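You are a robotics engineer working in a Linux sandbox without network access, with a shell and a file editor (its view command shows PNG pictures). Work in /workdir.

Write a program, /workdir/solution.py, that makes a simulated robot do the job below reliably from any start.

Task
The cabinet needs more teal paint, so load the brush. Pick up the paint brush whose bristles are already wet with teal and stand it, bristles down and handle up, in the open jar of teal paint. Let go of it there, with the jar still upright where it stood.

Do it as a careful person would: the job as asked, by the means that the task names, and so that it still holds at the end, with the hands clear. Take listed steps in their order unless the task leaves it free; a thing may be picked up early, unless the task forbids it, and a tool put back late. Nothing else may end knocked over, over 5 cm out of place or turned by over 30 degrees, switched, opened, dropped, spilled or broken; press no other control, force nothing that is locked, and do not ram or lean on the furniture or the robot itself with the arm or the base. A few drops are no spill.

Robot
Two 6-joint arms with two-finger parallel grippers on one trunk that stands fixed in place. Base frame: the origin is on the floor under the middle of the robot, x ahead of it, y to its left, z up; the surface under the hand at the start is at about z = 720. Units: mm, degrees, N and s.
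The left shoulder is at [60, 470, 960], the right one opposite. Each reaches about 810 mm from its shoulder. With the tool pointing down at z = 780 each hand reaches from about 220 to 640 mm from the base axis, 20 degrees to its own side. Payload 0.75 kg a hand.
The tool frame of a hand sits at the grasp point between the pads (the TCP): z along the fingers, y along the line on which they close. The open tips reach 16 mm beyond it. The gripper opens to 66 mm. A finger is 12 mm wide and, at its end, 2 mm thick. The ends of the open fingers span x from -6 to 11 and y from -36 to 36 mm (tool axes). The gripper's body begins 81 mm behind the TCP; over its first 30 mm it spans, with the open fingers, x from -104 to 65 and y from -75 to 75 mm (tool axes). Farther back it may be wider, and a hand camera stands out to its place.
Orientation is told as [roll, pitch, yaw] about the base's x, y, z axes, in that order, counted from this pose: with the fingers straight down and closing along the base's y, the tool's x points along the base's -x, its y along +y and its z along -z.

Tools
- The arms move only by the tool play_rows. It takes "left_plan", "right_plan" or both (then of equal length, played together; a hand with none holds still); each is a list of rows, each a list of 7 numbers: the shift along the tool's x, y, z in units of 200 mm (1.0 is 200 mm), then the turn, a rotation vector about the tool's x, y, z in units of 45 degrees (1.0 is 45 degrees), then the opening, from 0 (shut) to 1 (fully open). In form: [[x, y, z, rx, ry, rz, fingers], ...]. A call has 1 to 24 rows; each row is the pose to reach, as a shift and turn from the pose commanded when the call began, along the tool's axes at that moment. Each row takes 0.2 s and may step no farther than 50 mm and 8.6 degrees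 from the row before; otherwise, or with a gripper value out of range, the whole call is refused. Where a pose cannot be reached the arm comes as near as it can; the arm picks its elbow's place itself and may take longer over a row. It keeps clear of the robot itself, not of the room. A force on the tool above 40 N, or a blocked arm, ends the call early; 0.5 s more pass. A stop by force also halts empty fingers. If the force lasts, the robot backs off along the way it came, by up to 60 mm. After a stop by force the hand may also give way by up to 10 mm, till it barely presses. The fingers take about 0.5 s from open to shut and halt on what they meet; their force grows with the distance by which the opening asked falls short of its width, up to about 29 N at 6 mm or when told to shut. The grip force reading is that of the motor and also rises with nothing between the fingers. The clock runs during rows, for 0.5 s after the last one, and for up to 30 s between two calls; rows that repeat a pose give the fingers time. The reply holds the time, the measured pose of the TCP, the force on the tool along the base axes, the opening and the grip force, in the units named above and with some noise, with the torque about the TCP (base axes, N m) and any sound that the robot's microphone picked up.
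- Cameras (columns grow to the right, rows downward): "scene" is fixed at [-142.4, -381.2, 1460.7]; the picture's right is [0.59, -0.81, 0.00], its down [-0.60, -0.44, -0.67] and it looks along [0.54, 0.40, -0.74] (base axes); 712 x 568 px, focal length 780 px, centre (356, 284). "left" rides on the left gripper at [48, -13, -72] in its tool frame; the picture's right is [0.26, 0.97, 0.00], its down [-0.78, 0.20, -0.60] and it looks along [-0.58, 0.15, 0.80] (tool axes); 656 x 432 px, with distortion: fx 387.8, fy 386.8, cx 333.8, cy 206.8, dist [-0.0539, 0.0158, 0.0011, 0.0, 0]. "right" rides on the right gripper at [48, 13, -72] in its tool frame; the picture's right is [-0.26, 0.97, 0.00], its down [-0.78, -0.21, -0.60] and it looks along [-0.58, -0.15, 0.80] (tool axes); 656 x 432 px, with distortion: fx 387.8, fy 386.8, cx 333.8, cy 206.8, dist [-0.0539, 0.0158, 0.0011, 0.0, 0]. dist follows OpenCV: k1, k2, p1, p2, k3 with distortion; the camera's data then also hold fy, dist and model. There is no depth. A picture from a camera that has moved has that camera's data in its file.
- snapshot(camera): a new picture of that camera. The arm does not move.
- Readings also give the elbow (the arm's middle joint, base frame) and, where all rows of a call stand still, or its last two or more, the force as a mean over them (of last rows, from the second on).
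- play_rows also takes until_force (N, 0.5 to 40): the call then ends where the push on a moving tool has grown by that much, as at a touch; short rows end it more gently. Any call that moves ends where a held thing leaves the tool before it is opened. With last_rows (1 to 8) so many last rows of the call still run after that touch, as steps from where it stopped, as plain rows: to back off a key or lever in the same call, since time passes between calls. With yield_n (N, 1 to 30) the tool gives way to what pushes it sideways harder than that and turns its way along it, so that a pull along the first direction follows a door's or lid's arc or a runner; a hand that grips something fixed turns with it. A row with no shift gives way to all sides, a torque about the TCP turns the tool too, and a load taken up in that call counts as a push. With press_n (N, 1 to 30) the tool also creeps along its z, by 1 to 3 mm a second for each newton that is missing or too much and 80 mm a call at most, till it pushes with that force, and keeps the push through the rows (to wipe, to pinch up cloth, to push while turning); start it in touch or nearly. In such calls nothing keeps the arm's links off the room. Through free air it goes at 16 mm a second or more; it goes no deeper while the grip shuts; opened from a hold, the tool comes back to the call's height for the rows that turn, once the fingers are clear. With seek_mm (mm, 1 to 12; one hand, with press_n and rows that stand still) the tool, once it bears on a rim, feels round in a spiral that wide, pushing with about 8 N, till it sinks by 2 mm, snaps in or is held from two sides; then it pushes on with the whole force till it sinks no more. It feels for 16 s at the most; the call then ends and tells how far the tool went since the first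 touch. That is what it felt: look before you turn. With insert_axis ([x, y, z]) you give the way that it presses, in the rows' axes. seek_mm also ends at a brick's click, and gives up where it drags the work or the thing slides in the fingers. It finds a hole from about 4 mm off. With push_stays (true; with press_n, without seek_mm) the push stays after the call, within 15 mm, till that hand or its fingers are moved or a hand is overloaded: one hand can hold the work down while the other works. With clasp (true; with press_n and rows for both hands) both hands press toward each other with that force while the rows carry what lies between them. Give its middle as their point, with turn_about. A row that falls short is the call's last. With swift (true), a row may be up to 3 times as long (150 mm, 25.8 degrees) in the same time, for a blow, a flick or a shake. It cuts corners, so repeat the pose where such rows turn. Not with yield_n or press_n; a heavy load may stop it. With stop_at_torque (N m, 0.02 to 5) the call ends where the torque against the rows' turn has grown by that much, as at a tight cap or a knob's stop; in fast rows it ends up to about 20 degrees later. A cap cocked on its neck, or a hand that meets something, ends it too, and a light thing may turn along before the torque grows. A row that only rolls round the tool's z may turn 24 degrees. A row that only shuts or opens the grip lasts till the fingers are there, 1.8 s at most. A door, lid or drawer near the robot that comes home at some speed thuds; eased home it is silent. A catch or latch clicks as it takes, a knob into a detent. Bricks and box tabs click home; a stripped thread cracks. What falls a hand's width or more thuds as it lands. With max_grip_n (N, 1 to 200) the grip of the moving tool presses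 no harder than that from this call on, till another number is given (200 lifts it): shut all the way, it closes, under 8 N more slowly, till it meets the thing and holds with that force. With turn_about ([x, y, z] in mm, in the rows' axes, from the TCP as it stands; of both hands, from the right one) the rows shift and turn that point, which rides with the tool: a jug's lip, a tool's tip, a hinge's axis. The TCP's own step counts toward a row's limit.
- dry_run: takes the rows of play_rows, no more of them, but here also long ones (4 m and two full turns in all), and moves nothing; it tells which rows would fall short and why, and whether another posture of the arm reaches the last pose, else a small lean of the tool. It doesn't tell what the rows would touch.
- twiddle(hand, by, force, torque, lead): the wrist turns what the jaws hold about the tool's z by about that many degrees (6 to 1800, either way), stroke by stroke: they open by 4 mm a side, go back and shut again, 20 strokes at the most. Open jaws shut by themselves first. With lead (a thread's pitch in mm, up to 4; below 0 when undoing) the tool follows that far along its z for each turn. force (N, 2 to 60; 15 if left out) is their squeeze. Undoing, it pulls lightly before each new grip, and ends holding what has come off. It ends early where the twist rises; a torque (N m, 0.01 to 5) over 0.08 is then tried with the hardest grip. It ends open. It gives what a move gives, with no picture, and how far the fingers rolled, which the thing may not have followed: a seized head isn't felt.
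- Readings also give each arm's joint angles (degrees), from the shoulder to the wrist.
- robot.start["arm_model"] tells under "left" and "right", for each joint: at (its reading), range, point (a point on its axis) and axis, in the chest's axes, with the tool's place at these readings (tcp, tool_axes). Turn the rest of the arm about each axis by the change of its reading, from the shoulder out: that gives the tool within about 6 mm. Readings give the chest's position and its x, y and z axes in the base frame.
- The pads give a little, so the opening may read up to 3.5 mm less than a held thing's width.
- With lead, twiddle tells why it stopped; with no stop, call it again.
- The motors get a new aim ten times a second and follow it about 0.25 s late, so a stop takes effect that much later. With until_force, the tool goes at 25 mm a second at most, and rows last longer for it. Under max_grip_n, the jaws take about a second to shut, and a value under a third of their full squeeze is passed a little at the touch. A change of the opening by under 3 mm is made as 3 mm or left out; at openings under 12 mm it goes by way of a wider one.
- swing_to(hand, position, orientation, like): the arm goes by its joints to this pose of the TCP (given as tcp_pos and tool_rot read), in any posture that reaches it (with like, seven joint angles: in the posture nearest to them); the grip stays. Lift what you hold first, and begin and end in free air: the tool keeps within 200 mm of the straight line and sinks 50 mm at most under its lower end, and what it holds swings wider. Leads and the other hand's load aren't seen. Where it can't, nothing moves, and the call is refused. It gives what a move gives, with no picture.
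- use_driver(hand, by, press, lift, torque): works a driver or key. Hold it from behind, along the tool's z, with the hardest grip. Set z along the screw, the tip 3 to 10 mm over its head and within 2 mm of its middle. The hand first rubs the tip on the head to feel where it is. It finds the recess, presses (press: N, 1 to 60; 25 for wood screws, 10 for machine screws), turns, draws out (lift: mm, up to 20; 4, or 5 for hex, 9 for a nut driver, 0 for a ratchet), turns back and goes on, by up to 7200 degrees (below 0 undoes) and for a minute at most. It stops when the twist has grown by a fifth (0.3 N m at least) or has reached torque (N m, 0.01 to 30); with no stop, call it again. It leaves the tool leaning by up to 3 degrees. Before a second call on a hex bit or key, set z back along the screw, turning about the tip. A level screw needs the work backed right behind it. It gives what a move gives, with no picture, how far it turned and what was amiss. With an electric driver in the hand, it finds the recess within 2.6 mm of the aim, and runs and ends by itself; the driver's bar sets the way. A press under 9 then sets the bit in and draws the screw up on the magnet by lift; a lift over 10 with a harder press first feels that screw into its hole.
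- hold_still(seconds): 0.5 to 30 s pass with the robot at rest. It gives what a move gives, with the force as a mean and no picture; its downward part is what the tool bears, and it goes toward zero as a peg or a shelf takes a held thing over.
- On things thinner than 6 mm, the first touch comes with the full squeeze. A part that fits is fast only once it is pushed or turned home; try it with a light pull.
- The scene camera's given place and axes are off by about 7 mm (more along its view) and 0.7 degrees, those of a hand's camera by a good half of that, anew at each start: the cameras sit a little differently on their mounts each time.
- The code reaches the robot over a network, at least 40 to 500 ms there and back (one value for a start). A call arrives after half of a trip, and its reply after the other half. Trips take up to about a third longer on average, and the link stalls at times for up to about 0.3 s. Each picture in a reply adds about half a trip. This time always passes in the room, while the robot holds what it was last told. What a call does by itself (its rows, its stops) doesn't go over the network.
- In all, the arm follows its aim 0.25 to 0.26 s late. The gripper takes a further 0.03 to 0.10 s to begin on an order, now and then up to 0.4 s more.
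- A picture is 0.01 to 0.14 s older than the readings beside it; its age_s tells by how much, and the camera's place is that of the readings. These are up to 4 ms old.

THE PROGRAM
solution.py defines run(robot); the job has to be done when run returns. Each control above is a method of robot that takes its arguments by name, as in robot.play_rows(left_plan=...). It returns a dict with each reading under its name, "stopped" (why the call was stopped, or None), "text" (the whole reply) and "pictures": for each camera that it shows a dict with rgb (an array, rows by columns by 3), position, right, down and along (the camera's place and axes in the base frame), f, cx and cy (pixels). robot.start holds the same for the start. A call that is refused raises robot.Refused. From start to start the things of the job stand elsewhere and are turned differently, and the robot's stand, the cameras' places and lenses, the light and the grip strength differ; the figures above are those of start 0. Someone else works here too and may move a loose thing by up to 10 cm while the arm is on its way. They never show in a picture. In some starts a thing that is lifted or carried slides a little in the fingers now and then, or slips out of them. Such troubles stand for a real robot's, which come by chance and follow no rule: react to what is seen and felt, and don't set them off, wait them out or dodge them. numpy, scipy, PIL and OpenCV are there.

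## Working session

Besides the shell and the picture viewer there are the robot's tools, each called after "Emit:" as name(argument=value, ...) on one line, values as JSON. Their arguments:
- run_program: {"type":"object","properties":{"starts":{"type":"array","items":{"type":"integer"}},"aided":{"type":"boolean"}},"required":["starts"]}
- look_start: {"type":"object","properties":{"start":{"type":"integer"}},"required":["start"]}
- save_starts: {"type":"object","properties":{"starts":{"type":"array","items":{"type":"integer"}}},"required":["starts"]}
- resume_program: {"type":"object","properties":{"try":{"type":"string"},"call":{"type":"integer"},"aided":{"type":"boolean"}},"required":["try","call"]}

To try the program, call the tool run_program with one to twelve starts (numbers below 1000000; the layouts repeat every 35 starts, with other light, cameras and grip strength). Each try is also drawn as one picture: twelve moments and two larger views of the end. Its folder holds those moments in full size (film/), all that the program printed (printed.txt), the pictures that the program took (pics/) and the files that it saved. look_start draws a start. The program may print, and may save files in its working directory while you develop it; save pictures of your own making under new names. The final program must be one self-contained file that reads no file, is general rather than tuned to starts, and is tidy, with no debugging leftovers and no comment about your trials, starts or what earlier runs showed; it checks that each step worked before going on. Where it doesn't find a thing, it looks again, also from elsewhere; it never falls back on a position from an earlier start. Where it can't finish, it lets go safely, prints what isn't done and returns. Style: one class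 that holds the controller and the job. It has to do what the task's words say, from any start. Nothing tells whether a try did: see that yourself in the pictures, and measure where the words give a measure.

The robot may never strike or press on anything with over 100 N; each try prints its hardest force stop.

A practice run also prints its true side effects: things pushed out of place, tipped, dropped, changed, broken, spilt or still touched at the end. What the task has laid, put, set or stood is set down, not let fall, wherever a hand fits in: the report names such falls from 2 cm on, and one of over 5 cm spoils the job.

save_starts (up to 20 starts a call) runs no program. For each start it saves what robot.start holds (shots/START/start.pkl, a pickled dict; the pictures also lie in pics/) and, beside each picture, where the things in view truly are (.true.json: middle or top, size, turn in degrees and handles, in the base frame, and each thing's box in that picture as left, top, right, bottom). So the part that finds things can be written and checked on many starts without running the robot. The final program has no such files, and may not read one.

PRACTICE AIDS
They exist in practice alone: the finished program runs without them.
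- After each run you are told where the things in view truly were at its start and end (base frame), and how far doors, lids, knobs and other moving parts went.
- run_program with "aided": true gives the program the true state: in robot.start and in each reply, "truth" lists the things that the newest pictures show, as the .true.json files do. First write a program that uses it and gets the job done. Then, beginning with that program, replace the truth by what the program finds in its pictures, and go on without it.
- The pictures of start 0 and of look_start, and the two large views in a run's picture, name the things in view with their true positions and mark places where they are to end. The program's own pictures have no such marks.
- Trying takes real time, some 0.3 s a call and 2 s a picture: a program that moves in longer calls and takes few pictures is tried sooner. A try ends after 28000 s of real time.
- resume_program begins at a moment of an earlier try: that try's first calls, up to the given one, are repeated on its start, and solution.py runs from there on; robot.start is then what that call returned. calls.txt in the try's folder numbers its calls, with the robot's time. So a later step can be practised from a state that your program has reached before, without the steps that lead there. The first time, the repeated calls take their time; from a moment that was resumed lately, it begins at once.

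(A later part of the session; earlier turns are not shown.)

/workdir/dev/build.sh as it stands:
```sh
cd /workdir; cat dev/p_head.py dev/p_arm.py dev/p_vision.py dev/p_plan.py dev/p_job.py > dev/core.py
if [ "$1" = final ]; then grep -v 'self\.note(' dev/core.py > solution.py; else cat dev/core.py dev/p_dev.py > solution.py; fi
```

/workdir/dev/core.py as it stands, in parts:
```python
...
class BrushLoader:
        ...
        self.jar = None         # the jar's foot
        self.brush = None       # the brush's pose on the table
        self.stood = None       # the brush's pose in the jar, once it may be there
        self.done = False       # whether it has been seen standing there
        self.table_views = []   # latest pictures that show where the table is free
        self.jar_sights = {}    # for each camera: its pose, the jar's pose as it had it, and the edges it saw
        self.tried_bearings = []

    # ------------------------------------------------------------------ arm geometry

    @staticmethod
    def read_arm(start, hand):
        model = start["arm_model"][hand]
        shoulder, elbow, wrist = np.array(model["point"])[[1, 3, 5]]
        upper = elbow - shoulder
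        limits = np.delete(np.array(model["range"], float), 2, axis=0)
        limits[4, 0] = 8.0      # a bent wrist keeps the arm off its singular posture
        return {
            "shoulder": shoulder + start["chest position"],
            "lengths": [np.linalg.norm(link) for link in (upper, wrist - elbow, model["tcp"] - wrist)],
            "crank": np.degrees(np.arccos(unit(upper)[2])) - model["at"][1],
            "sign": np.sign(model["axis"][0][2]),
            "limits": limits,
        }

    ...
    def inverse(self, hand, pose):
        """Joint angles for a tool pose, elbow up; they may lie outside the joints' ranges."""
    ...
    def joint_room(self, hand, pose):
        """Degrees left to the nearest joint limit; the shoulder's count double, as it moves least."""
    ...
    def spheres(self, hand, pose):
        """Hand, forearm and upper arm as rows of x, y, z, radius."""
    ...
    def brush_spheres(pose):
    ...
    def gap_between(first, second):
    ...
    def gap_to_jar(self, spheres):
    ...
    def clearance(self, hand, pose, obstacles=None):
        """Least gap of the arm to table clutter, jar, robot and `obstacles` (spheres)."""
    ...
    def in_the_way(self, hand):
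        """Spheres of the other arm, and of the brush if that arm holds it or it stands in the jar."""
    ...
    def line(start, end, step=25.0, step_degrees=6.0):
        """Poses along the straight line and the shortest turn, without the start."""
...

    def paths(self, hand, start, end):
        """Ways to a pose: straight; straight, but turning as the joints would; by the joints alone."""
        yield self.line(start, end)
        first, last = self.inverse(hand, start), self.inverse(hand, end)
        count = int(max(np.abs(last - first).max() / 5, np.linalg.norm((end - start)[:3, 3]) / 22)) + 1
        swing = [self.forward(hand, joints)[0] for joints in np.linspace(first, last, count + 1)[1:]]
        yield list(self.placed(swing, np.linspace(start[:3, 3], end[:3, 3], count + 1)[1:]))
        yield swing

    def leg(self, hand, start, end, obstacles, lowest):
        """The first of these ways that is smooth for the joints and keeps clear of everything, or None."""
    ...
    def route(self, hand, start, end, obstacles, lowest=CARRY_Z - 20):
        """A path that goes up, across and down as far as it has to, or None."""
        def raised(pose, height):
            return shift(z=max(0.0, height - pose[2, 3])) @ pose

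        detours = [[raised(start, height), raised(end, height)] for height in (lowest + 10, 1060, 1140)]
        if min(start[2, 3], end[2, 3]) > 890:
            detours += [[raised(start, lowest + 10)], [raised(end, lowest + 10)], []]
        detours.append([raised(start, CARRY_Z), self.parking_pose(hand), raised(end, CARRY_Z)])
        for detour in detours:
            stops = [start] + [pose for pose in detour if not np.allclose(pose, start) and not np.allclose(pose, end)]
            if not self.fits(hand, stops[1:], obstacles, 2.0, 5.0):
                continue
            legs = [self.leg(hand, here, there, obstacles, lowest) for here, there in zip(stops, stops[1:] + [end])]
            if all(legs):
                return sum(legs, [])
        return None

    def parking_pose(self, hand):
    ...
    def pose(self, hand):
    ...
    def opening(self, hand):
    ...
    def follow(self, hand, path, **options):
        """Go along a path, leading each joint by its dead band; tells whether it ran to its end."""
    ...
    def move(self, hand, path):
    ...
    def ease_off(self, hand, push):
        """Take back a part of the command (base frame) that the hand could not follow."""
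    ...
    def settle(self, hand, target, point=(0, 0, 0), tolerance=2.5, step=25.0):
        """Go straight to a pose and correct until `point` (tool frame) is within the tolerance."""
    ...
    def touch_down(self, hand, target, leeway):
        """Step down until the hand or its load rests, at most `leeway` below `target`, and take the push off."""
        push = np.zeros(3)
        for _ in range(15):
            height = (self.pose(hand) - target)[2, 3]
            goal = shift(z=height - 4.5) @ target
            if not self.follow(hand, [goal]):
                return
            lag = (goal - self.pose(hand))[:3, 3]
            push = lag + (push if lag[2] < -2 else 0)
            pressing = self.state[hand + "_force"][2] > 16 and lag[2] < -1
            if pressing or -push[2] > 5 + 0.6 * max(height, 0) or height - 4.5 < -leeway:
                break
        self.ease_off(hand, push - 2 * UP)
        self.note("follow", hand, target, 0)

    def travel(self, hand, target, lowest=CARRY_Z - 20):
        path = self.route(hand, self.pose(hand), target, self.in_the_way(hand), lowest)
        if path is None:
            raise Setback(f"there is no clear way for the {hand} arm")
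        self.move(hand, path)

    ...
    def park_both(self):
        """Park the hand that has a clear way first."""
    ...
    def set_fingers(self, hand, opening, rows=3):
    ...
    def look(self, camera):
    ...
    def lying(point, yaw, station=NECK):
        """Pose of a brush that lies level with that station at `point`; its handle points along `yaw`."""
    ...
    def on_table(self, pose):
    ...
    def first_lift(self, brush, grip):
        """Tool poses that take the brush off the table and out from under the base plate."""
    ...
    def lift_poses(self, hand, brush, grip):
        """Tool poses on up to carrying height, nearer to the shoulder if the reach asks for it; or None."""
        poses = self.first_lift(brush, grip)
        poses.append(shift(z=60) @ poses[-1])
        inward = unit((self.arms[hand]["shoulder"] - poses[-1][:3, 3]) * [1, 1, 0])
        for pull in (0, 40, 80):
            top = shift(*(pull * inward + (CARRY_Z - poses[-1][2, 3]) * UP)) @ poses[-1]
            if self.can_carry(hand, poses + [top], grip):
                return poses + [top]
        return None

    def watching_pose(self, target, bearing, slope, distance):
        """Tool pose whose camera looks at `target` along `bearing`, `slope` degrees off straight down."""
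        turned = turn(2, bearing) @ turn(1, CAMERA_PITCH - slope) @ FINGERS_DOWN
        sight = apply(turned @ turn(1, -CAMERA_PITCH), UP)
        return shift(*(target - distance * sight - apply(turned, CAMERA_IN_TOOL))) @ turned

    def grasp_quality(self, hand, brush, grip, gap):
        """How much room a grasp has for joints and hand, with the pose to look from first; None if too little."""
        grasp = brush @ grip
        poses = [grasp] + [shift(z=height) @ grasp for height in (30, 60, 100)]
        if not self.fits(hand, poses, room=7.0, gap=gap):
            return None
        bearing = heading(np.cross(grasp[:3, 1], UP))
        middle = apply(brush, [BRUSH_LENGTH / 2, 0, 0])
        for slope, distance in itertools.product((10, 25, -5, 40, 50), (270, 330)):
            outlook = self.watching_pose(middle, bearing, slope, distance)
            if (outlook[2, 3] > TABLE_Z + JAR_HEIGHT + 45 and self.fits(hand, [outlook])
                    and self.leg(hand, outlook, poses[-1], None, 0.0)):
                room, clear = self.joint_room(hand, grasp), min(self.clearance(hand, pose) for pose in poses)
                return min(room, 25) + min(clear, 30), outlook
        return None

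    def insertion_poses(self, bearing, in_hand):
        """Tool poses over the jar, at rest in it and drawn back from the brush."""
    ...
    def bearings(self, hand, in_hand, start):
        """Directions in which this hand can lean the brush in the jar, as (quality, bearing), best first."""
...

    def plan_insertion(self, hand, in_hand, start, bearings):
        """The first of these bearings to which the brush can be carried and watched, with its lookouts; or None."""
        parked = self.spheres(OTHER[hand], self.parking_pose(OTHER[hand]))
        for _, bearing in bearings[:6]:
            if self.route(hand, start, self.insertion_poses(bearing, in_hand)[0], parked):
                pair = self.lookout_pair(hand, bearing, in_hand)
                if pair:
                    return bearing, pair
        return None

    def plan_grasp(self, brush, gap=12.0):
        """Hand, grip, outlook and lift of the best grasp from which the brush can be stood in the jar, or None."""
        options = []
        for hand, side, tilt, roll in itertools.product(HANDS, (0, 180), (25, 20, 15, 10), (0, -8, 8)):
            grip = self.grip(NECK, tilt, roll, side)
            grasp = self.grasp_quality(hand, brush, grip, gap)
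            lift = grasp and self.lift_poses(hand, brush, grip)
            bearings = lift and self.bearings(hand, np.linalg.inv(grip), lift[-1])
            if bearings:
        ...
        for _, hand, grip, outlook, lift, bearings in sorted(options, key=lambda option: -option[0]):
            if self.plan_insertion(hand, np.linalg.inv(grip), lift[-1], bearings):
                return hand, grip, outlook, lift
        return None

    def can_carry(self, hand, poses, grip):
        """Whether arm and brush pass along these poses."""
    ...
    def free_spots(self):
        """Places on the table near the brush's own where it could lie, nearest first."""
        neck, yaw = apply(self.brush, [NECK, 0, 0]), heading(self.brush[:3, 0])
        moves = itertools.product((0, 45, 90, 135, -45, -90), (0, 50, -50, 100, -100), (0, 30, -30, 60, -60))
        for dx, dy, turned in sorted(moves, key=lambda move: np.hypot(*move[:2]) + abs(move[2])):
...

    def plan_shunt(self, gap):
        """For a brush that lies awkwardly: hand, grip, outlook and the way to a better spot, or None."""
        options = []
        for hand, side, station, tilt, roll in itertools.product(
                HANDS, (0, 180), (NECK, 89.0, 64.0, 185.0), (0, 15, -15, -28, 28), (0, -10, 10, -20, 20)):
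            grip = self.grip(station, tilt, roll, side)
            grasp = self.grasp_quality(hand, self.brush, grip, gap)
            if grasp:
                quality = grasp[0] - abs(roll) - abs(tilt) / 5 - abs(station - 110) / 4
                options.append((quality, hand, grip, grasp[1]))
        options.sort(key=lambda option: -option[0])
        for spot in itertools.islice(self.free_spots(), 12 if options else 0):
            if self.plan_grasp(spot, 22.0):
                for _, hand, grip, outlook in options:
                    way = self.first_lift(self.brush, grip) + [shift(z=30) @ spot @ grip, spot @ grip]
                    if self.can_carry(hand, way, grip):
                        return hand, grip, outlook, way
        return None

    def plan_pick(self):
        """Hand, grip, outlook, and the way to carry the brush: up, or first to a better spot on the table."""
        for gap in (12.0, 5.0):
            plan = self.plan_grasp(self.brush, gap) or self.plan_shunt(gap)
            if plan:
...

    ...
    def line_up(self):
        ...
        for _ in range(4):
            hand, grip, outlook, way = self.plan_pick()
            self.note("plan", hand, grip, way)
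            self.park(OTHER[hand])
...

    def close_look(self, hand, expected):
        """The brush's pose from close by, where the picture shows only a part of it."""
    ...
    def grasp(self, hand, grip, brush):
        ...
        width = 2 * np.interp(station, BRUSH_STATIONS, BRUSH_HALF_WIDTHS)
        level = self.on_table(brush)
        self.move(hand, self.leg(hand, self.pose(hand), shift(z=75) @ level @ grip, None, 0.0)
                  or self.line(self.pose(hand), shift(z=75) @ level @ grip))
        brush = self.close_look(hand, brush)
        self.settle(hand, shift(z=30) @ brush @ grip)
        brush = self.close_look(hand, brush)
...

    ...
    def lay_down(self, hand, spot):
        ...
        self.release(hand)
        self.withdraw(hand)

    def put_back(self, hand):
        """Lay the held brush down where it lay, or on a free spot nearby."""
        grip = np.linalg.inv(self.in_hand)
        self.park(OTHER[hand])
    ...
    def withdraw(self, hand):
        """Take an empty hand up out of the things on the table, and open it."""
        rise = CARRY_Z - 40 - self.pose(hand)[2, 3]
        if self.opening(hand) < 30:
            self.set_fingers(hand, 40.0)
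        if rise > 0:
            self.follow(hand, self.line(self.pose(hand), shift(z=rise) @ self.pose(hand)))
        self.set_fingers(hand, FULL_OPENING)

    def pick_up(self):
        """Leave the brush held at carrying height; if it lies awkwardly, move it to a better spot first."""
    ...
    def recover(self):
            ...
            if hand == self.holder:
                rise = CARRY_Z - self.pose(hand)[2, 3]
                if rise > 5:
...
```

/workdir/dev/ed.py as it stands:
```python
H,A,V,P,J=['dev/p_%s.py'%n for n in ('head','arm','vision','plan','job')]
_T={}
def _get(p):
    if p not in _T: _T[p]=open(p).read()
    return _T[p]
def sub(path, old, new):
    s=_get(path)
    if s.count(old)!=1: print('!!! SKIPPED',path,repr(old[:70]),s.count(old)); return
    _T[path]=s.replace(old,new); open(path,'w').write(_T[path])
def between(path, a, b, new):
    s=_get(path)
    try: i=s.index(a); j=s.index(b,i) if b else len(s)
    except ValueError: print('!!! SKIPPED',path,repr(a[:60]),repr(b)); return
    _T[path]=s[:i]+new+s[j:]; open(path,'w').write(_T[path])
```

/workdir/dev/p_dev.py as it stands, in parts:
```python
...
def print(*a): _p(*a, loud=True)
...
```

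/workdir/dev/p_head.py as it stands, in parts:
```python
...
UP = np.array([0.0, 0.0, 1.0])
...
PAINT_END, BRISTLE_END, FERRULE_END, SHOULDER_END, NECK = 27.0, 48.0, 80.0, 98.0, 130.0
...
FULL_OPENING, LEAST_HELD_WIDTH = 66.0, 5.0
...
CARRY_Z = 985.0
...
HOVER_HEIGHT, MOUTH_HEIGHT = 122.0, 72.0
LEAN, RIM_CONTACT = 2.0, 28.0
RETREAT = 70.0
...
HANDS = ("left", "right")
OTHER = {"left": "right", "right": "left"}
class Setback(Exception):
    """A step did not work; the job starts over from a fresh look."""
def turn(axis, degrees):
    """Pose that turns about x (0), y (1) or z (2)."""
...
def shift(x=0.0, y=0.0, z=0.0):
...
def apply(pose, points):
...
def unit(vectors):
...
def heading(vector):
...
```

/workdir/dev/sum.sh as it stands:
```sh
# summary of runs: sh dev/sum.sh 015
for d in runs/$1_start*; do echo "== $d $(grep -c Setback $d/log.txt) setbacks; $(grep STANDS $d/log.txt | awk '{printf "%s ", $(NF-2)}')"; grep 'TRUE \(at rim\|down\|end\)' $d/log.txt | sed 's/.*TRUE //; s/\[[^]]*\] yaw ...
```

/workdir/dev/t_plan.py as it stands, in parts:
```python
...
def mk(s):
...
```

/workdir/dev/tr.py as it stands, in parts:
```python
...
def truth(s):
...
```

```bash
cd /workdir; sh dev/sum.sh 015; head -22 runs/015_start1/log.txt | cut -c1-170; echo; grep -v 'TRUE\|jar' runs/015_start14/log.txt | head -22 | cut -c1-200; grep -B4 -A4 'force' runs/015_start21/log.txt | cut -c1-260
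```

```text
== runs/015_start1 12 setbacks; 
== runs/015_start10 1 setbacks; 0.93 0.98 
at rim  85 tilt 86 z [741, 971] tip along 18.9 across -8.7 jar [250, -83, 764]
down  77 tilt 84 z [723, 953] tip along 16.9 across -4.6 jar [250, -83, 764]
end  56 tilt 52 z [730, 917] tip along -31.1 across 1 jar [250, -83, 764]
== runs/015_start11 0 setbacks; 0.79 0.94 
at rim  -77 tilt 87 z [733, 962] tip along 18.2 across -10.7 jar [358, -286, 764]
down  -98 tilt 88 z [724, 952] tip along 22.7 across -3.3 jar [359, -285, 764]
end  86 tilt 127 z [722, 912] tip along 104.7 across 0.5 jar [359, -290, 764]
== runs/015_start14 25 setbacks; 
== runs/015_start15 1 setbacks; 0.90 1.00 
at rim  -84 tilt 90 z [740, 969] tip along 9.8 across -21.1 jar [295, 47, 764]
down  -141 tilt 89 z [724, 952] tip along 24.7 across -3.6 jar [295, 47, 764]
end  -147 tilt 53 z [722, 912] tip along -32.3 across -0.9 jar [294, 46, 764]
== runs/015_start19 0 setbacks; 0.91 1.00 
at rim  -58 tilt 87 z [740, 968] tip along 22.5 across 2.2 jar [296, -251, 764]
down  -66 tilt 87 z [724, 953] tip along 22.9 across 5.8 jar [296, -251, 764]
end  144 tilt 128 z [729, 917] tip along 108.2 across 0.4 jar [299, -253, 764]
== runs/015_start21 1 setbacks; 0.92 0.98 
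at rim  31 tilt 85 z [731, 961] tip along 16.3 across 8.7 jar [285, -64, 764]
down  51 tilt 82 z [723, 952] tip along 14.7 across 0.3 jar [285, -64, 764]
end  58 tilt 52 z [729, 917] tip along -31.1 across -0.3 jar [285, -64, 764]
== runs/015_start3 0 setbacks; 1.00 0.94 
at rim  32 tilt 87 z [725, 954] tip along 14.2 across 13.4 jar [270, -43, 764]
down  45 tilt 84 z [724, 952] tip along 15.7 across 6.4 jar [271, -45, 764]
end  55 tilt 51 z [729, 915] tip along -32.3 across -0.5 jar [271, -45, 764]
== runs/015_start8 0 setbacks; 0.82 0.98 
at rim  20 tilt 87 z [742, 972] tip along 17.9 across 15.8 jar [345, -63, 764]
down  38 tilt 85 z [724, 953] tip along 18.1 across 9.8 jar [345, -63, 764]
end  65 tilt 51 z [729, 914] tip along -33.3 across 0.3 jar [345, -63, 764]
== runs/015_start9 0 setbacks; 0.96 0.96 
at rim  164 tilt 87 z [740, 969] tip along 21.4 across -4.6 jar [370, -106, 764]
down  161 tilt 88 z [724, 952] tip along 23.6 across -3.2 jar [370, -107, 764]
end  152 tilt 87 z [724, 952] tip along 23.6 across -0.2 jar [370, -107, 764]
    TRUE  [324.0, 95.0, 727.0] yaw 123.0 tilt 0 z [719.0, 734.0] jar [394.0, -77.0, 764.0]
    jar scene#0 0.62 
    jarfit scene#0 64.00 [390.7 -69.1 722.4]
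    brush scene#0 0.96 
    brushfit scene#0 106.00 [337.2  86.2 737.8]
0.0 PLAN right station 133 tilt 25 roll -8 side 1 to [337.  83. 985.] jar [390.7 -69.1 720. ] neck [337.2  86.2 727. ] yaw -57
  5.2 mv l n10 to [ 310.  423. 1080.] err [-3.5  1.4  1.5] 0.6d F [11.7, -3.3, 3.9] op 65.9  
Setback: there is no clear way for the right arm.
    TRUE  [324.0, 95.0, 727.0] yaw 123.0 tilt 0 z [719.0, 734.0] jar [394.0, -77.0, 764.0]
    jar scene#1 0.62 
    jarfit scene#1 64.00 [390.6 -69.  722.4]
    brush scene#1 0.96 
    brushfit scene#1 104.00 [337.1  86.3 737.8]
7.7 PLAN right station 133 tilt 25 roll -8 side 1 to [337.  83. 985.] jar [390.6 -69.  720. ] neck [337.1  86.3 727. ] yaw -57
Setback: there is no clear way for the right arm.
    TRUE  [324.0, 95.0, 727.0] yaw 123.0 tilt 0 z [719.0, 734.0] jar [394.0, -77.0, 764.0]
    jar scene#2 0.62 
    jarfit scene#2 64.00 [390.7 -69.  722.4]
    brush scene#2 0.96 
    brushfit scene#2 106.00 [337.1  86.3 737.8]
12.8 PLAN right station 133 tilt 25 roll -8 side 1 to [337.  83. 985.] jar [390.7 -69.  720. ] neck [337.1  86.3 727. ] yaw -57
Setback: there is no clear way for the right arm.

    brush scene#0 0.99 
    brushfit scene#0 112.00 [468.2  91.1 739.4]
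  5.2 mv r n12 to [ 310. -423. 1080.] err [-2.1  1.8  4.9] 0.9d F [11.6, 3.2, 6.8] op 66.1  
  8.4 mv l n12 to [419. 105. 907.] err [-2.4  2.7 -8.9] 1.6d F [-20.6, 18.2, -2.8] op 66.1  
    brush left#1 0.94 
    brushfit left#1 99.00 [449.7 105.1 718.1]
  11.7 mv l n4 to [455. 105. 813.] err [-1.7  1.5 -0.8] 0.3d F [9.6, -8.3, -4.5] op 66.1  
    brush left#3 0.47 [467.7  90.1 718.1]
    brushfit left#3 65.00 [463.7  92.9 732.1]
  13.7 mv l n2 to [469.  92. 773.] err [ 3.9 -2.1  3.2] 0.7d F [-25.1, 19.8, 2.9] op 66.1  
  14.9 mv l n1 to [469.  92. 773.] err [ 2.  -3.3  2.6] 0.6d F [14.8, -11.6, -3.2] op 66.1  
  15.9 mv l n1 to [469.  92. 773.] err [-1.8  1.7 -4.1] 0.5d F [22.9, -19.8, -4.4] op 66.1  
  17.1 mv l n1 to [469.  92. 773.] err [-1.7  1.5 -2.3] 0.7d F [-5.1, 4.0, -6.9] op 66.1  
    brush left#4 0.10 [442.7  71.9 740.1]
Setback: the brush is not under the hand.
Setback: a pose is out of the arm's reach.
    brush scene#5 0.95 
    brushfit scene#5 97.00 [446.5  41.1 742.2]
Setback: neither hand can take the brush where it lies.
Setback: a pose is out of the arm's reach.
    brush scene#6 0.95 
    brushfit scene#6 96.00 [446.5  41.1 742.2]
  32.0 mv l n1 to [341. 324. 757.] err [-0.2 -0.1 -1.9] 0.2d F [-10.5, 3.0, 7.0] op 45.0  
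  32.8 mv l n1 to [341. 324. 751.] err [0.8 0.1 0.5] 0.2d F [-10.2, 0.7, 8.2] op 45.0  
  33.5 mv l n1 to [341. 324. 747.] err [1.8 0.2 0.1] 0.4d F [-2.5, -0.4, 6.1] op 45.0  
  34.3 mv l n1 to [341. 324. 743.] err [-0.3  0.2 -0.1] 0.4d F [-7.7, 2.0, 11.4] op 44.7  
  35.5 mv l n1 to [341. 324. 738.] err [0.5 0.5 4.3] 1.1d F [-2.6, 2.4, 11.2] op 43.8 stopped in row 1 (left hand): the force on the tool passed its limit at 43 N (the readings are from after the stop); the commanded pose is now the measured one ['stops so far
37.0 SHUT opening 16.5 want 15.2 grip 33.1 tcp [341.6 324.5 742.6] F [-1.3, 2.2, 3.0]
  40.6 mv l n15 to [343. 329. 985.] err [-3.2  2.5  4.6] 0.5d F [0.7, -1.3, -11.1] op 16.2  ['stops so far: 1, the hardest at 43 N']
    TRUE  [355.0, 313.0, 976.0] yaw -45.0 tilt 3 z [967.0, 986.0] jar [287.0, -63.0, 764.0]
    jarrefit scene#10 83.00 [281.5 -51.4 735.7]
```

View /workdir/runs/015_start14/film.png

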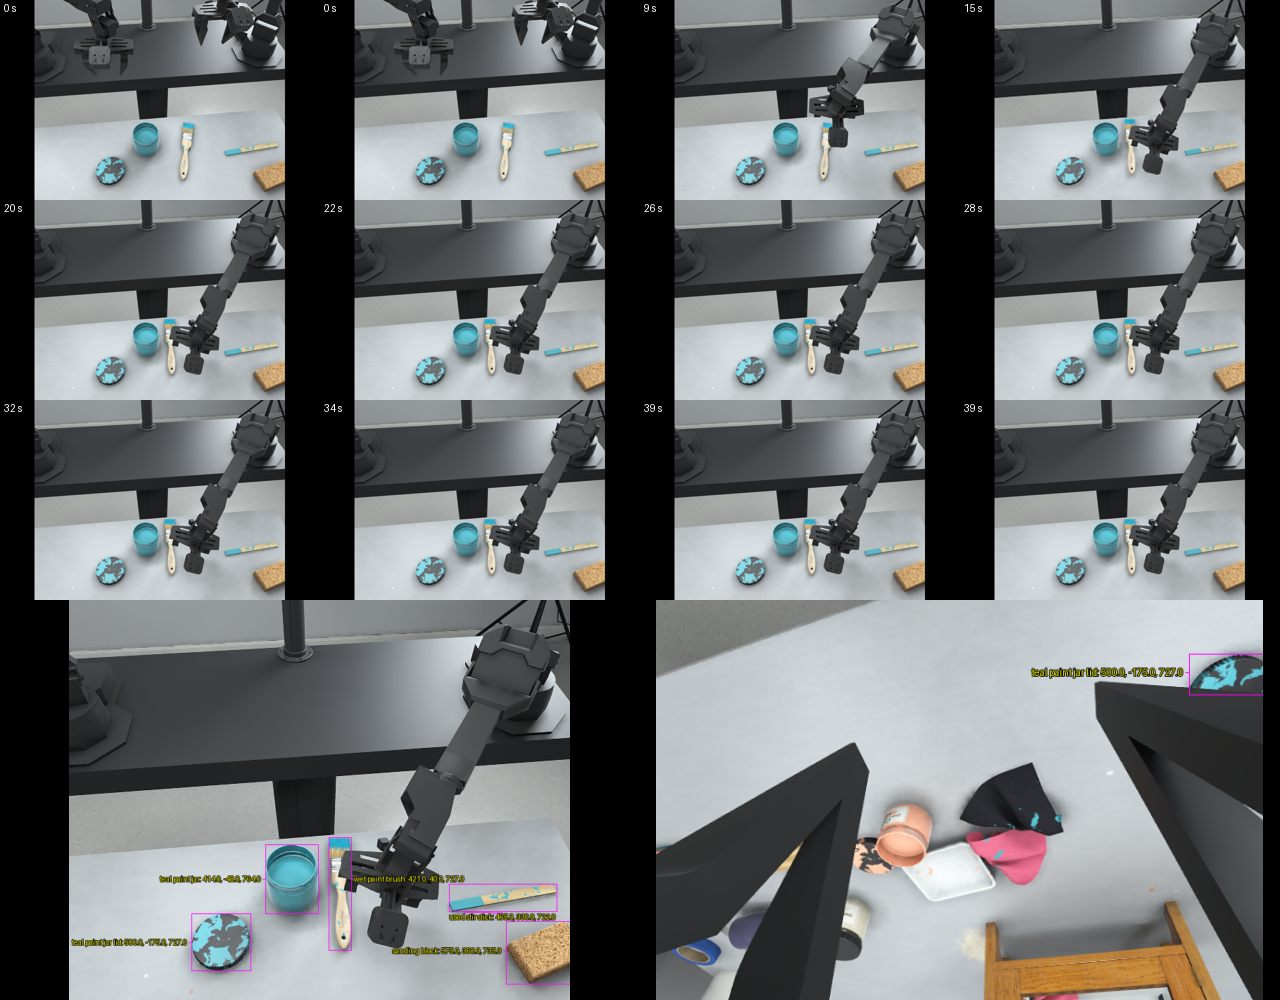

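```bash
cd /workdir && cat dev/t_plan.py; python - <<'E'
import glob,re,numpy as np
for f in sorted(glob.glob('runs/0*/log.txt')):
    L=open(f).read().split('\n'); prev=None
    for i,l in enumerate(L):
        m=re.match(r'\s+TRUE  \[(.*?)\] yaw (\S+) tilt (\S+)(?:.*jar \[(.*?)\])?',l)
        if 'SHUT' in l: prev=None
        if m and abs(float(m[3]))<3:
            c=np.array(eval(m[1])); 
            if c[2]>735: continue
            if prev is not None and np.linalg.norm(c-prev[0])>15: print(f[5:-8],prev[0][:2],prev[1],'->',c[:2],m[2],'d',(c-prev[0])[:2],round(np.linalg.norm(c-prev[0])),'jar',m[4])
            prev=(c,m[2])
E
```

```text
import sys,time,pickle
sys.path.insert(0,'/workdir/dev')
from tr import truth
exec(open('/workdir/dev/core.py').read())
class R: pass
def mk(s):
    r=R();r.start=pickle.load(open(f'/workdir/shots/{s}/start.pkl','rb'));T=truth(s)
    b=T['wet paint brush'];j=T['teal paint jar']
    v=BrushLoader(r);v.note=lambda *a:None;v.jar=np.array([*j['centre'][:2],720.]);v.brush=v.lying(b['centre'],b['yaw']+180,114)
    return v
if __name__=='__main__':
  for s in (map(int,sys.argv[1:]) if sys.argv[1:] else range(35)):
    v=mk(s);t=time.time();p=v.plan_grasp(v.brush)
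    if not p: print(s,'NONE');continue
    h,g,o=p[:3];ih=np.linalg.inv(g);lift=p[3];be,pair=v.plan_insertion(h,ih,lift[-1],v.bearings(h,ih,lift[-1]))
    print(s,h[0],'tilt',round(np.degrees(np.arcsin(-g[0,2]))),'roll',round(np.degrees(np.arcsin(g[2,1]))),'side',int(g[1,1]<0),v.inverse(h,v.brush@g).round().astype(int),round(v.clearance(h,v.brush@g)),'be',be,v.inverse(h,v.insertion_poses(be,ih)[0]).round().astype(int),[round(heading(np.cross(x[:3,1],UP))) for x in pair],f'{time.time()-t:.1f}s')
008_start2 [306. 146.] 142.0 -> [368. 142.] 135.0 d [62. -4.] 62 jar 374.0, -73.0, 764.0
009_start6 [306. 210.] -24.0 -> [301. 265.] -13.0 d [-5. 55.] 55 jar 250.0, -113.0, 764.0
009_start6 [301. 265.] -13.0 -> [300. 282.] -10.0 d [-1. 17.] 17 jar 250.0, -113.0, 764.0
010_start0 [369.  -6.] 30.0 -> [286.  -2.] 38.0 d [-83.   4.] 83 jar 306.0, -229.0, 764.0
010_start7 [323.  68.] -170.0 -> [362.  18.] -157.0 d [ 39. -50.] 63 jar 410.0, -93.0, 764.0
014_start12 [288. 182.] 89.0 -> [302. 243.] 88.0 d [14. 61.] 63 jar 258.0, -71.0, 764.0
014_start5 [322.  49.] 91.0 -> [325.  -8.] 92.0 d [  3. -57.] 57 jar 440.0, -98.0, 764.0
014_start7 [323.  68.] -170.0 -> [396.  73.] -168.0 d [73.  5.] 73 jar 410.0, -93.0, 764.0
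015_start10 [301. 206.] -64.0 -> [355. 197.] -60.0 d [54. -9.] 55 jar 250.0, -83.0, 764.0
015_start10 [355. 197.] -60.0 -> [385. 192.] -57.0 d [30. -5.] 30 jar 250.0, -83.0, 764.0
015_start14 [445.  93.] 165.0 -> [421.  40.] 175.0 d [-24. -53.] 58 jar 414.0, -48.0, 764.0
015_start15 [413. 264.] -89.0 -> [337. 248.] -105.0 d [-76. -16.] 78 jar 295.0, 47.0, 764.0
015_start21 [315. 271.] -53.0 -> [356. 306.] -42.0 d [41. 35.] 54 jar 287.0, -63.0, 764.0
```

```bash
cd /workdir && nproc && cat dev/tr.py && cat > dev/mc.py <<'E'
import os; os.environ['OMP_NUM_THREADS']=os.environ['OPENBLAS_NUM_THREADS']='1'
import sys,time,pickle
sys.path.insert(0,'/workdir/dev')
from t_plan import *
from multiprocessing import Pool
def others(s):
    out=[]
    for n,t in truth(s).items():
        if n in('wet paint brush','teal paint jar') or 'size' not in t or t['centre'][2]>800: continue
        L,W=t['size'][:2]; y=np.radians(t.get('yaw',0))
        for a in np.linspace(-(L-W)/2,(L-W)/2,7): out.append([t['centre'][0]+a*np.cos(y),t['centre'][1]+a*np.sin(y),727,W/2])
    return np.array(out) if out else np.array([[9e3,0,0,1]])
def case(s,k):
    v=mk(s); rng=np.random.default_rng(s*100+k); ob=others(s)
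    while k:
        a,d,t=rng.uniform(0,360),rng.uniform(50,95),rng.uniform(-18,18)
        c=apply(v.brush,[114,0,0]); mv=d*turn(2,a)[:3,0]
        if k%6==5:
            old=v.jar; v.jar=old+mv; sp=v.brush_spheres(v.brush)
            if v.gap_to_jar(sp)>12 and v.gap_to_jar(ob)>8 and v.jar[0]>235: break
            v.jar=old; continue
        b=v.lying(c+mv,heading(v.brush[:3,0])+t,114); sp=v.brush_spheres(b)
        if v.gap_to_jar(sp)>12 and v.gap_between(sp,ob)>8 and (c+mv)[0]>240 and sp[:,0].min()>140: v.brush=b; break
    v.is_free=lambda b: v.gap_between(v.brush_spheres(b),ob)>22
    for h in HANDS:
        p=v.parking_pose(h); v.state=dict(v.state); v.state[h+'_tcp_pos']=p[:3,3]; v.state[h+'_tool_rot']=[0,0,0]
    return v
def one(a):
    v=case(*a); t=time.time()
    try: h,g,o,way=v.plan_pick(); r='shunt' if way[-1][2,3]<820 else 'direct'
    except Setback: r='NONE'
    if r!='NONE':
        if not v.route(h,v.pose(h),o,v.in_the_way(h)): r+='-noroute'
        r+=f' {h[0]} st {g[0,3]:.0f} tilt {np.degrees(np.arcsin(-g[0,2])):.0f} roll {np.degrees(np.arcsin(g[2,1])):.0f}'
    return a,r,time.time()-t,apply(v.brush,[NECK,0,0])[:2].round(),round(heading(v.brush[:3,0])),v.jar[:2].round()
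if __name__=='__main__':
    n=int(sys.argv[1]); cases=[(s,k) for s in range(35) for k in range(n)]
    if len(sys.argv)>2: cases=[tuple(map(int,x.split(','))) for x in sys.argv[2:]]
    with Pool(os.cpu_count()) as p: res=p.map(one,cases,1)
    pickle.dump(res,open('dev/mc.pkl','wb'))
    from collections import Counter
    print(Counter(r[1].split()[0] for r in res),'max time',round(max(r[2] for r in res)),'rolled',sum('roll' in r[1] and abs(int(r[1].split()[-1]))>0 for r in res))
    for r in res:
        if not r[1].startswith('direct ') and (len(sys.argv)>2 or not r[1].startswith('shunt ')): print(r[0],r[1],f'{r[2]:.0f}s','neck',r[3],'yaw',r[4],'jar',r[5])
E
time timeout 560 python dev/mc.py 6
```

```text
2
import json,pickle
def truth(s):
    T={}
    for c in ['scene','left','right']:
        for t in json.load(open(f'shots/{s}/pics/000_{c}.true.json'))['things']:
            T.setdefault(t['name'],dict(t,cams=[]))['cams'].append(c)
    return T
if __name__=='__main__':
    names={}
    for s in range(35):
        T=truth(s); d=pickle.load(open(f'shots/{s}/start.pkl','rb'))
        b=T.get('wet paint brush');j=T.get('teal paint jar')
        f=lambda t: None if t is None else (t['centre'],t['size'],t['yaw'],t['tilt'],''.join(c[0] for c in t['cams']))
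        print(s,f(b),f(j),d['chest position'][2])
        for n in T: names[n]=names.get(n,0)+1
    print(names)
    for s in range(35):
        d=pickle.load(open(f'shots/{s}/start.pkl','rb'))
        print(s,d['left_tcp_pos'],d['left_tool_rot'],d['right_tcp_pos'],d['right_tool_rot'],d['pictures']['scene']['position'],d['pictures']['scene']['f'],d['arm_model']['left']['point'][1])
Counter({'direct': 192, 'shunt': 17, 'NONE': 1}) max time 11 rolled 28
(4, 5) NONE 11s neck [356. 169.] yaw 123 jar [ 437. -172.]
real	1m27.231s
user	2m51.679s
sys	0m0.391s
```

```bash
cd /workdir && grep -m2 jarfit runs/015_start14/log.txt; cat > /tmp/c1.py <<'E'
import sys; sys.path.insert(0,'/workdir/dev')
from t_plan import *
np.set_printoptions(precision=0,suppress=True,linewidth=200)
v=mk(1); v.jar=np.array([390.7,-69.1,720]); v.brush=v.lying([337.2,86.2,727],-57)
v.state=dict(v.state); p=v.parking_pose('left'); v.state['left_tcp_pos']=p[:3,3]; v.state['left_tool_rot']=[0,0,0]
h,g,o,way=v.plan_pick()
print(h,v.inverse(h,v.pose(h)),v.inverse(h,o),o[:3,3],v.inverse(h,v.parking_pose(h)),v.joint_room(h,o),v.clearance(h,o))
print(v.arms[h]['limits'].T, v.arms[h]['lengths'])
for hgt in (975,985,1060): r=shift(z=hgt-o[2,3])@o; print(hgt,v.joint_room(h,r))
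print(v.route(h,v.parking_pose(h),o,v.in_the_way(h)) is not None)
E
python /tmp/c1.py; time timeout 560 python dev/mc.py 24
```

```text
    jarfit scene#0 81.00 [418.8 -43.9 726.6]
    jarfit scene#2 79.00 [419.  -43.8 726.8]
right [52. 17. 80. -0. 84. 52.] [ 53.  52.  45.   4.  82. -70.] [394.  -2. 865.] [ 11. -20. 106.  -0.  93.  11.] 36.48479496653468 43.80121068080214
[[-175. -104.    2. -175.    8. -175.]
 [ 175.   70.  178.  175.  126.  175.]] [np.float64(305.83894454434676), np.float64(300.0224658254778), np.float64(199.7130441408372)]
975 -1858.0
985 -1858.0
1060 -1858.0
False
Counter({'direct': 741, 'shunt': 91, 'NONE': 8}) max time 12 rolled 110
(4, 5) NONE 8s neck [356. 169.] yaw 123 jar [ 437. -172.]
(4, 11) NONE 9s neck [356. 169.] yaw 123 jar [ 393. -224.]
(4, 17) NONE 9s neck [356. 169.] yaw 123 jar [ 458. -154.]
(11, 14) NONE 1s neck [486. -27.] yaw 15 jar [ 358. -286.]
(11, 19) NONE 1s neck [517. -49.] yaw 9 jar [ 358. -286.]
(11, 21) NONE 1s neck [496. -38.] yaw 32 jar [ 358. -286.]
(14, 21) NONE 1s neck [542.  66.] yaw -25 jar [414. -48.]
(28, 17) NONE 12s neck [424. 131.] yaw 40 jar [ 503. -133.]
real	5m26.872s
user	10m46.711s
sys	0m0.831s
```

```bash
cd /workdir && cat > /tmp/e4.py <<'E'
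exec(open('dev/ed.py').read())
sub(H,'LEAN, RIM_CONTACT = 2.0, 28.0','LEAN, RIM_CONTACT = 3.5, 28.0')
between(A,'''        limits = np.delete(''','''            "sign": np.sign''','''        crank = np.degrees(np.arccos(unit(upper)[2])) - model["at"][1]
        limits = np.delete(np.array(model["range"], float), 2, axis=0)
        limits[2, 0], limits[4, 0] = crank + 10, 8.0    # a bent elbow and wrist keep the arm off singular postures
        return {
            "shoulder": shoulder + start["chest position"],
            "lengths": [np.linalg.norm(link) for link in (upper, wrist - elbow, model["tcp"] - wrist)],
            "crank": crank,
''')
sub(A,'''    def paths(self''','''    def raised(self, hand, pose, height):
        """The pose lifted to that height, and drawn towards the shoulder as far as the arm's reach asks."""
        upper, fore, tool = self.arms[hand]["lengths"]
        wrist = pose[:3, 3] - tool * pose[:3, 2] - self.arms[hand]["shoulder"]
        rise, reach = max(0.0, height - pose[2, 3]), max(np.linalg.norm(wrist), 0.96 * (upper + fore))
        pull = max(0.0, np.hypot(*wrist[:2]) - np.sqrt(max(0.0, reach ** 2 - (wrist[2] + rise) ** 2)))
        return shift(*(rise * UP - pull * unit(wrist * [1, 1, 0]))) @ pose

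    def paths(self''')
between(A,'''        def raised(pose, height):''','''        detours = [[''','''        raised = partial(self.raised, hand)
''')
sub(A,'''    def travel(self''','''    def rise(self, hand, height):
        start = self.pose(hand)
        if start[2, 3] < height - 5:
            heights = np.linspace(start[2, 3], height, int((height - start[2, 3]) / 25) + 2)[1:]
            self.follow(hand, [self.raised(hand, start, z) for z in heights])

    def travel(self''')
between(A,'''            goal = shift(z=height - 4.5)''','''        self.ease_off(hand, push - 2 * UP)''','''            goal = shift(z=height - (3.0 if height < 10 else 4.5)) @ target
            if not self.follow(hand, [goal]):
                return
            lag = (goal - self.pose(hand))[:3, 3]
            push = lag + (push if lag[2] < -1.5 else 0)
            pressing = self.state[hand + "_force"][2] > 16 and lag[2] < -1
            if pressing or -push[2] > 4 + 0.6 * max(height, 0) or (goal - target)[2, 3] < -leeway:
                break
''')
sub(A,'for _ in range(15):','for _ in range(20):')
between(P,'''        poses = self.first_lift(brush, grip)
        poses.append''','''    def watching_pose''','''        poses = self.first_lift(brush, grip)
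        poses += [self.raised(hand, poses[-1], height) for height in (poses[-1][2, 3] + 60, CARRY_Z)]
        return poses if self.can_carry(hand, poses, grip) else None

''')
sub(P,'''Tool poses on up to carrying height, nearer to the shoulder if the reach asks for it; or None.''','''Tool poses from the table on up to carrying height, or None if something is in the way.''')
sub(P,'''[shift(z=height) @ grasp for height in (30, 60, 100)]''','''[self.raised(hand, grasp, grasp[2, 3] + height) for height in (30, 75, 100)]''')
sub(P,'''itertools.product((10, 25, -5, 40, 50), (270, 330))''','''itertools.product((10, 25, -5, 40, 50, -20, 60), (270, 330))''')
sub(P,'''            if self.plan_insertion(hand, np.linalg.inv(grip), lift[-1], bearings):''','''            if self.can_reach(hand, outlook) and self.plan_insertion(hand, np.linalg.inv(grip), lift[-1], bearings):''')
sub(P,'''    def plan_insertion(''','''    def can_reach(self, hand, pose, start=None):
        """Whether a route leads there, from the parking pose unless told otherwise, with the other arm parked."""
        parked = self.spheres(OTHER[hand], self.parking_pose(OTHER[hand]))
        return bool(self.route(hand, self.parking_pose(hand) if start is None else start, pose, parked))

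    def plan_insertion(''')
sub(P,'''        parked = self.spheres(OTHER[hand], self.parking_pose(OTHER[hand]))
        for _, bearing in bearings[:6]:
            if self.route(hand, start, self.insertion_poses(bearing, in_hand)[0], parked):''','''        for _, bearing in bearings[:6]:
            if self.can_reach(hand, self.insertion_poses(bearing, in_hand)[0], start):''')
sub(P,'''(0, 45, 90, 135, -45, -90), (0, 50, -50, 100, -100), (0, 30, -30, 60, -60))''','''(0, 50, 100, 150, -50, -100, -150), range(-180, 181, 60), (0, 35, -35, 70, -70))''')
between(P,'''        for hand, side, station, tilt, roll in itertools.product(''','''    # ----------------------------------------------''' if False else '''    def plan_pick''','''        for hand, side, station, tilt, roll in itertools.product(
                HANDS, (0, 180), (NECK, 89.0, 64.0, 185.0), (0, 15, -15, -28, 28, -42, 42), (0, -10, 10, -20, 20)):
            grip = self.grip(station, tilt, roll, side)
            grasp = self.grasp_quality(hand, self.brush, grip, gap)
            if grasp:
                quality = grasp[0] - abs(roll) - abs(tilt) / 5 - abs(station - 110) / 4
                options.append((quality, hand, grip, grasp[1]))
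        options.sort(key=lambda option: -option[0])
        for spot in itertools.islice(self.free_spots(), spots if options else 0):
            if self.plan_grasp(spot, 22.0):
                for _, hand, grip, outlook in options:
                    way = self.first_lift(self.brush, grip) + [shift(z=30) @ spot @ grip, spot @ grip]
                    if self.can_carry(hand, way, grip) and self.can_reach(hand, outlook):
                        return hand, grip, outlook, way
        return None

''')
sub(P,'def plan_shunt(self, gap):','def plan_shunt(self, gap, spots):')
between(P,'''        for gap in (12.0, 5.0):''',None,'''        for gap, spots in ((12.0, 16), (5.0, 70)):
            plan = self.plan_grasp(self.brush, gap) or self.plan_shunt(gap, spots)
            if plan:
                return plan
        return None
''')
sub(P,'''or first to a better spot on the table."""''','''or to a better spot first; or None."""''')
sub(J,'''            hand, grip, outlook, way = self.plan_pick()
''','''            plan = self.plan_pick()
            if plan is None:
                self.park_both()
                self.table_views.append(self.look("scene"))
                plan = self.plan_pick()
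            if plan is None:
                raise Setback("neither hand can take the brush where it lies")
            hand, grip, outlook, way = plan
''')
between(J,'''        level = self.on_table(brush)
''','''        brush = self.close_look(hand, brush)
        self.brush''','''        above = self.raised(hand, self.on_table(brush) @ grip, (self.on_table(brush) @ grip)[2, 3] + 75)
        self.move(hand, self.leg(hand, self.pose(hand), above, None, 0.0) or self.line(self.pose(hand), above))
        brush = self.close_look(hand, brush)
        self.settle(hand, shift(z=30) @ brush @ grip)
''')
between(J,'''        rise = CARRY_Z - 40 - self.pose''','''        self.set_fingers(hand, FULL_OPENING)

    def pick_up''','''        if self.opening(hand) < 30:
            self.set_fingers(hand, 40.0)
        self.rise(hand, CARRY_Z - 40)
''')
between(J,'''                rise = CARRY_Z - self.pose''','''            else:
                self.withdraw''','''                self.rise(hand, CARRY_Z)
''')
E
python /tmp/e4.py; sh dev/build.sh; python - <<'E'
exec(open('/workdir/dev/ed.py').read())
sub('dev/mc.py','''    try: h,g,o,way=v.plan_pick(); r='shunt' if way[-1][2,3]<820 else 'direct'
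    except Setback: r='NONE\'''','''    p=v.plan_pick(); r='NONE'
    if p: h,g,o,way=p; r='shunt' if way[-1][2,3]<820 else 'direct\'''')
sub('dev/mc.py','''    while k:''','''    if k==99: v.jar=np.array([419,-44,720.]); v.brush=v.lying([446.5,41,727],-5); k=0
    while k:''')
E
python /tmp/c1.py | tail -1; time python dev/mc.py 1 4,5 4,11 4,17 11,14 11,19 11,21 14,21 28,17 14,99
```

```text
True
Counter({'shunt': 8, 'NONE': 1}) max time 25 rolled 0
(4, 5) shunt l st 128 tilt -0 roll 0 17s neck [356. 169.] yaw 123 jar [ 437. -172.]
(4, 11) shunt l st 128 tilt -0 roll 0 13s neck [356. 169.] yaw 123 jar [ 393. -224.]
(4, 17) shunt l st 128 tilt -0 roll 0 18s neck [356. 169.] yaw 123 jar [ 458. -154.]
(11, 14) shunt r st 88 tilt -15 roll 0 1s neck [486. -27.] yaw 15 jar [ 358. -286.]
(11, 19) shunt r st 88 tilt -15 roll 0 1s neck [517. -49.] yaw 9 jar [ 358. -286.]
(11, 21) shunt r st 129 tilt -15 roll 0 1s neck [496. -38.] yaw 32 jar [ 358. -286.]
(14, 21) shunt l st 88 tilt -15 roll 0 1s neck [542.  66.] yaw -25 jar [414. -48.]
(28, 17) NONE 25s neck [424. 131.] yaw 40 jar [ 503. -133.]
(14, 99) shunt l st 60 tilt -28 roll 0 1s neck [446.  41.] yaw -5 jar [419. -44.]
real	0m47.432s
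user	1m19.076s
sys	0m0.125s
```

```bash
cd /workdir && python - <<'E'
exec(open('dev/ed.py').read())
sub(J,'''            else:
                self.withdraw(hand)
''','''            else:
                self.withdraw(hand)
        if self.holder is None:
            self.park_both()
''')
E
sh dev/build.sh; sed -n '/SHUT/,/TRUE at rim/p' runs/015_start3/log.txt | grep -v ' mv \|heldfit' | awk '!(/JOINT/ && j++%3)' | cut -c1-125 | sed 's/\.0,/,/g' | head -34; python dev/ov.py runs/015_start3 6 7 8 13
```

```text
19.2 SHUT opening 15.5 want 15.3 grip 31.2 tcp [392.9 149.7 736.2] F [0.9, 0, 4.5]
    TRUE  [412, 150, 980.0] yaw -47.0 tilt 4 z [972, 989.0] jar [271, -41, 764.0]
    jar scene#5 0.09 [308.8  -1.1 698.4]
    TRUE  [299, -39, 984.0] yaw -132.0 tilt 98 z [870, 1098.0] tip along 36.1 across -19.5 jar [271, -41, 764.0]
    jar right#6 0.76 
    jarfit right#6 75.00 [253.6 -61.3 717.4]
    TRUE  [299, -39, 984.0] yaw -132.0 tilt 98 z [870, 1098.0] tip along 36.1 across -19.5 jar [271, -41, 764.0]
    jar right#7 0.59 
    jarfit right#7 47.00 [250.2 -61.7 712.4]
    TRUE  [299, -39, 984.0] yaw -132.0 tilt 98 z [870, 1098.0] tip along 36.1 across -19.5 jar [271, -41, 764.0]
    jar scene#8 0.16 [293.8 -25.1 698.4]
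35.2 JOINT ['right', 'right'] agree 25 change [-7.3  4.8  7.   3.2  0.5  0.8]
    held right#6 0.74 
    held right#7 0.63 
    TRUE  [271, -40, 938.0] yaw 80.0 tilt 89 z [824, 1053.0] tip along -3.0 across -0.2 jar [271, -41, 764.0]
    jarrefit right#9 44.00 [250.9 -62.  712.5]
    TRUE  [271, -40, 938.0] yaw 79.0 tilt 89 z [824, 1052.0] tip along -3.0 across -0.2 jar [271, -41, 764.0]
    jar scene#10 0.11 [296.8 -25.1 698.4]
38.0 JOINT ['right'] agree 70 change [ 2.5 -1.9  3.5 -0.2 -0.8  1. ]
    held right#9 0.80 
38.0 STAGE 0.0 miss 4.0 tip-jar [ -1.1   3.5 113.7] axis [ -1.  -2. 100.]
    TRUE  [270, -46, 900.0] yaw 62.0 tilt 88 z [786, 1015.0] tip along 0.9 across 1.5 jar [271, -41, 764.0]
    jarrefit right#11 40.00 [251.3 -61.9 712.5]
    TRUE  [270, -46, 899.0] yaw 63.0 tilt 88 z [785, 1014.0] tip along 0.9 across 1.4 jar [271, -41, 764.0]
    jar scene#12 0.07 [296.8 -31.1 730.8]
40.3 JOINT ['right'] agree 74 change [ 1.9 -0.2 -0.7 -0.4 -0.4  0.6]
    held right#11 0.80 
40.3 STAGE 29.0 miss 4.4 tip-jar [-3.8 -0.4 78.5] axis [ -1.  -3. 100.]
    TRUE  [263, -59, 850.0] yaw 38.0 tilt 87 z [736, 965.0] tip along 11.4 across 9.3 jar [271, -41, 764.0]
    jarrefit right#13 41.00 [250.6 -62.1 712.5]
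    TRUE  [263, -59, 850.0] yaw 37.0 tilt 87 z [736, 965.0] tip along 11.3 across 9.6 jar [271, -41, 764.0]
    jar scene#14 0.02 [317.8  -4.1 720. ]
42.5 JOINT ['right'] agree 63 change [ 0.5 -0.8  0.1  0.  -0.1  0.5]
    held right#13 0.88 
```

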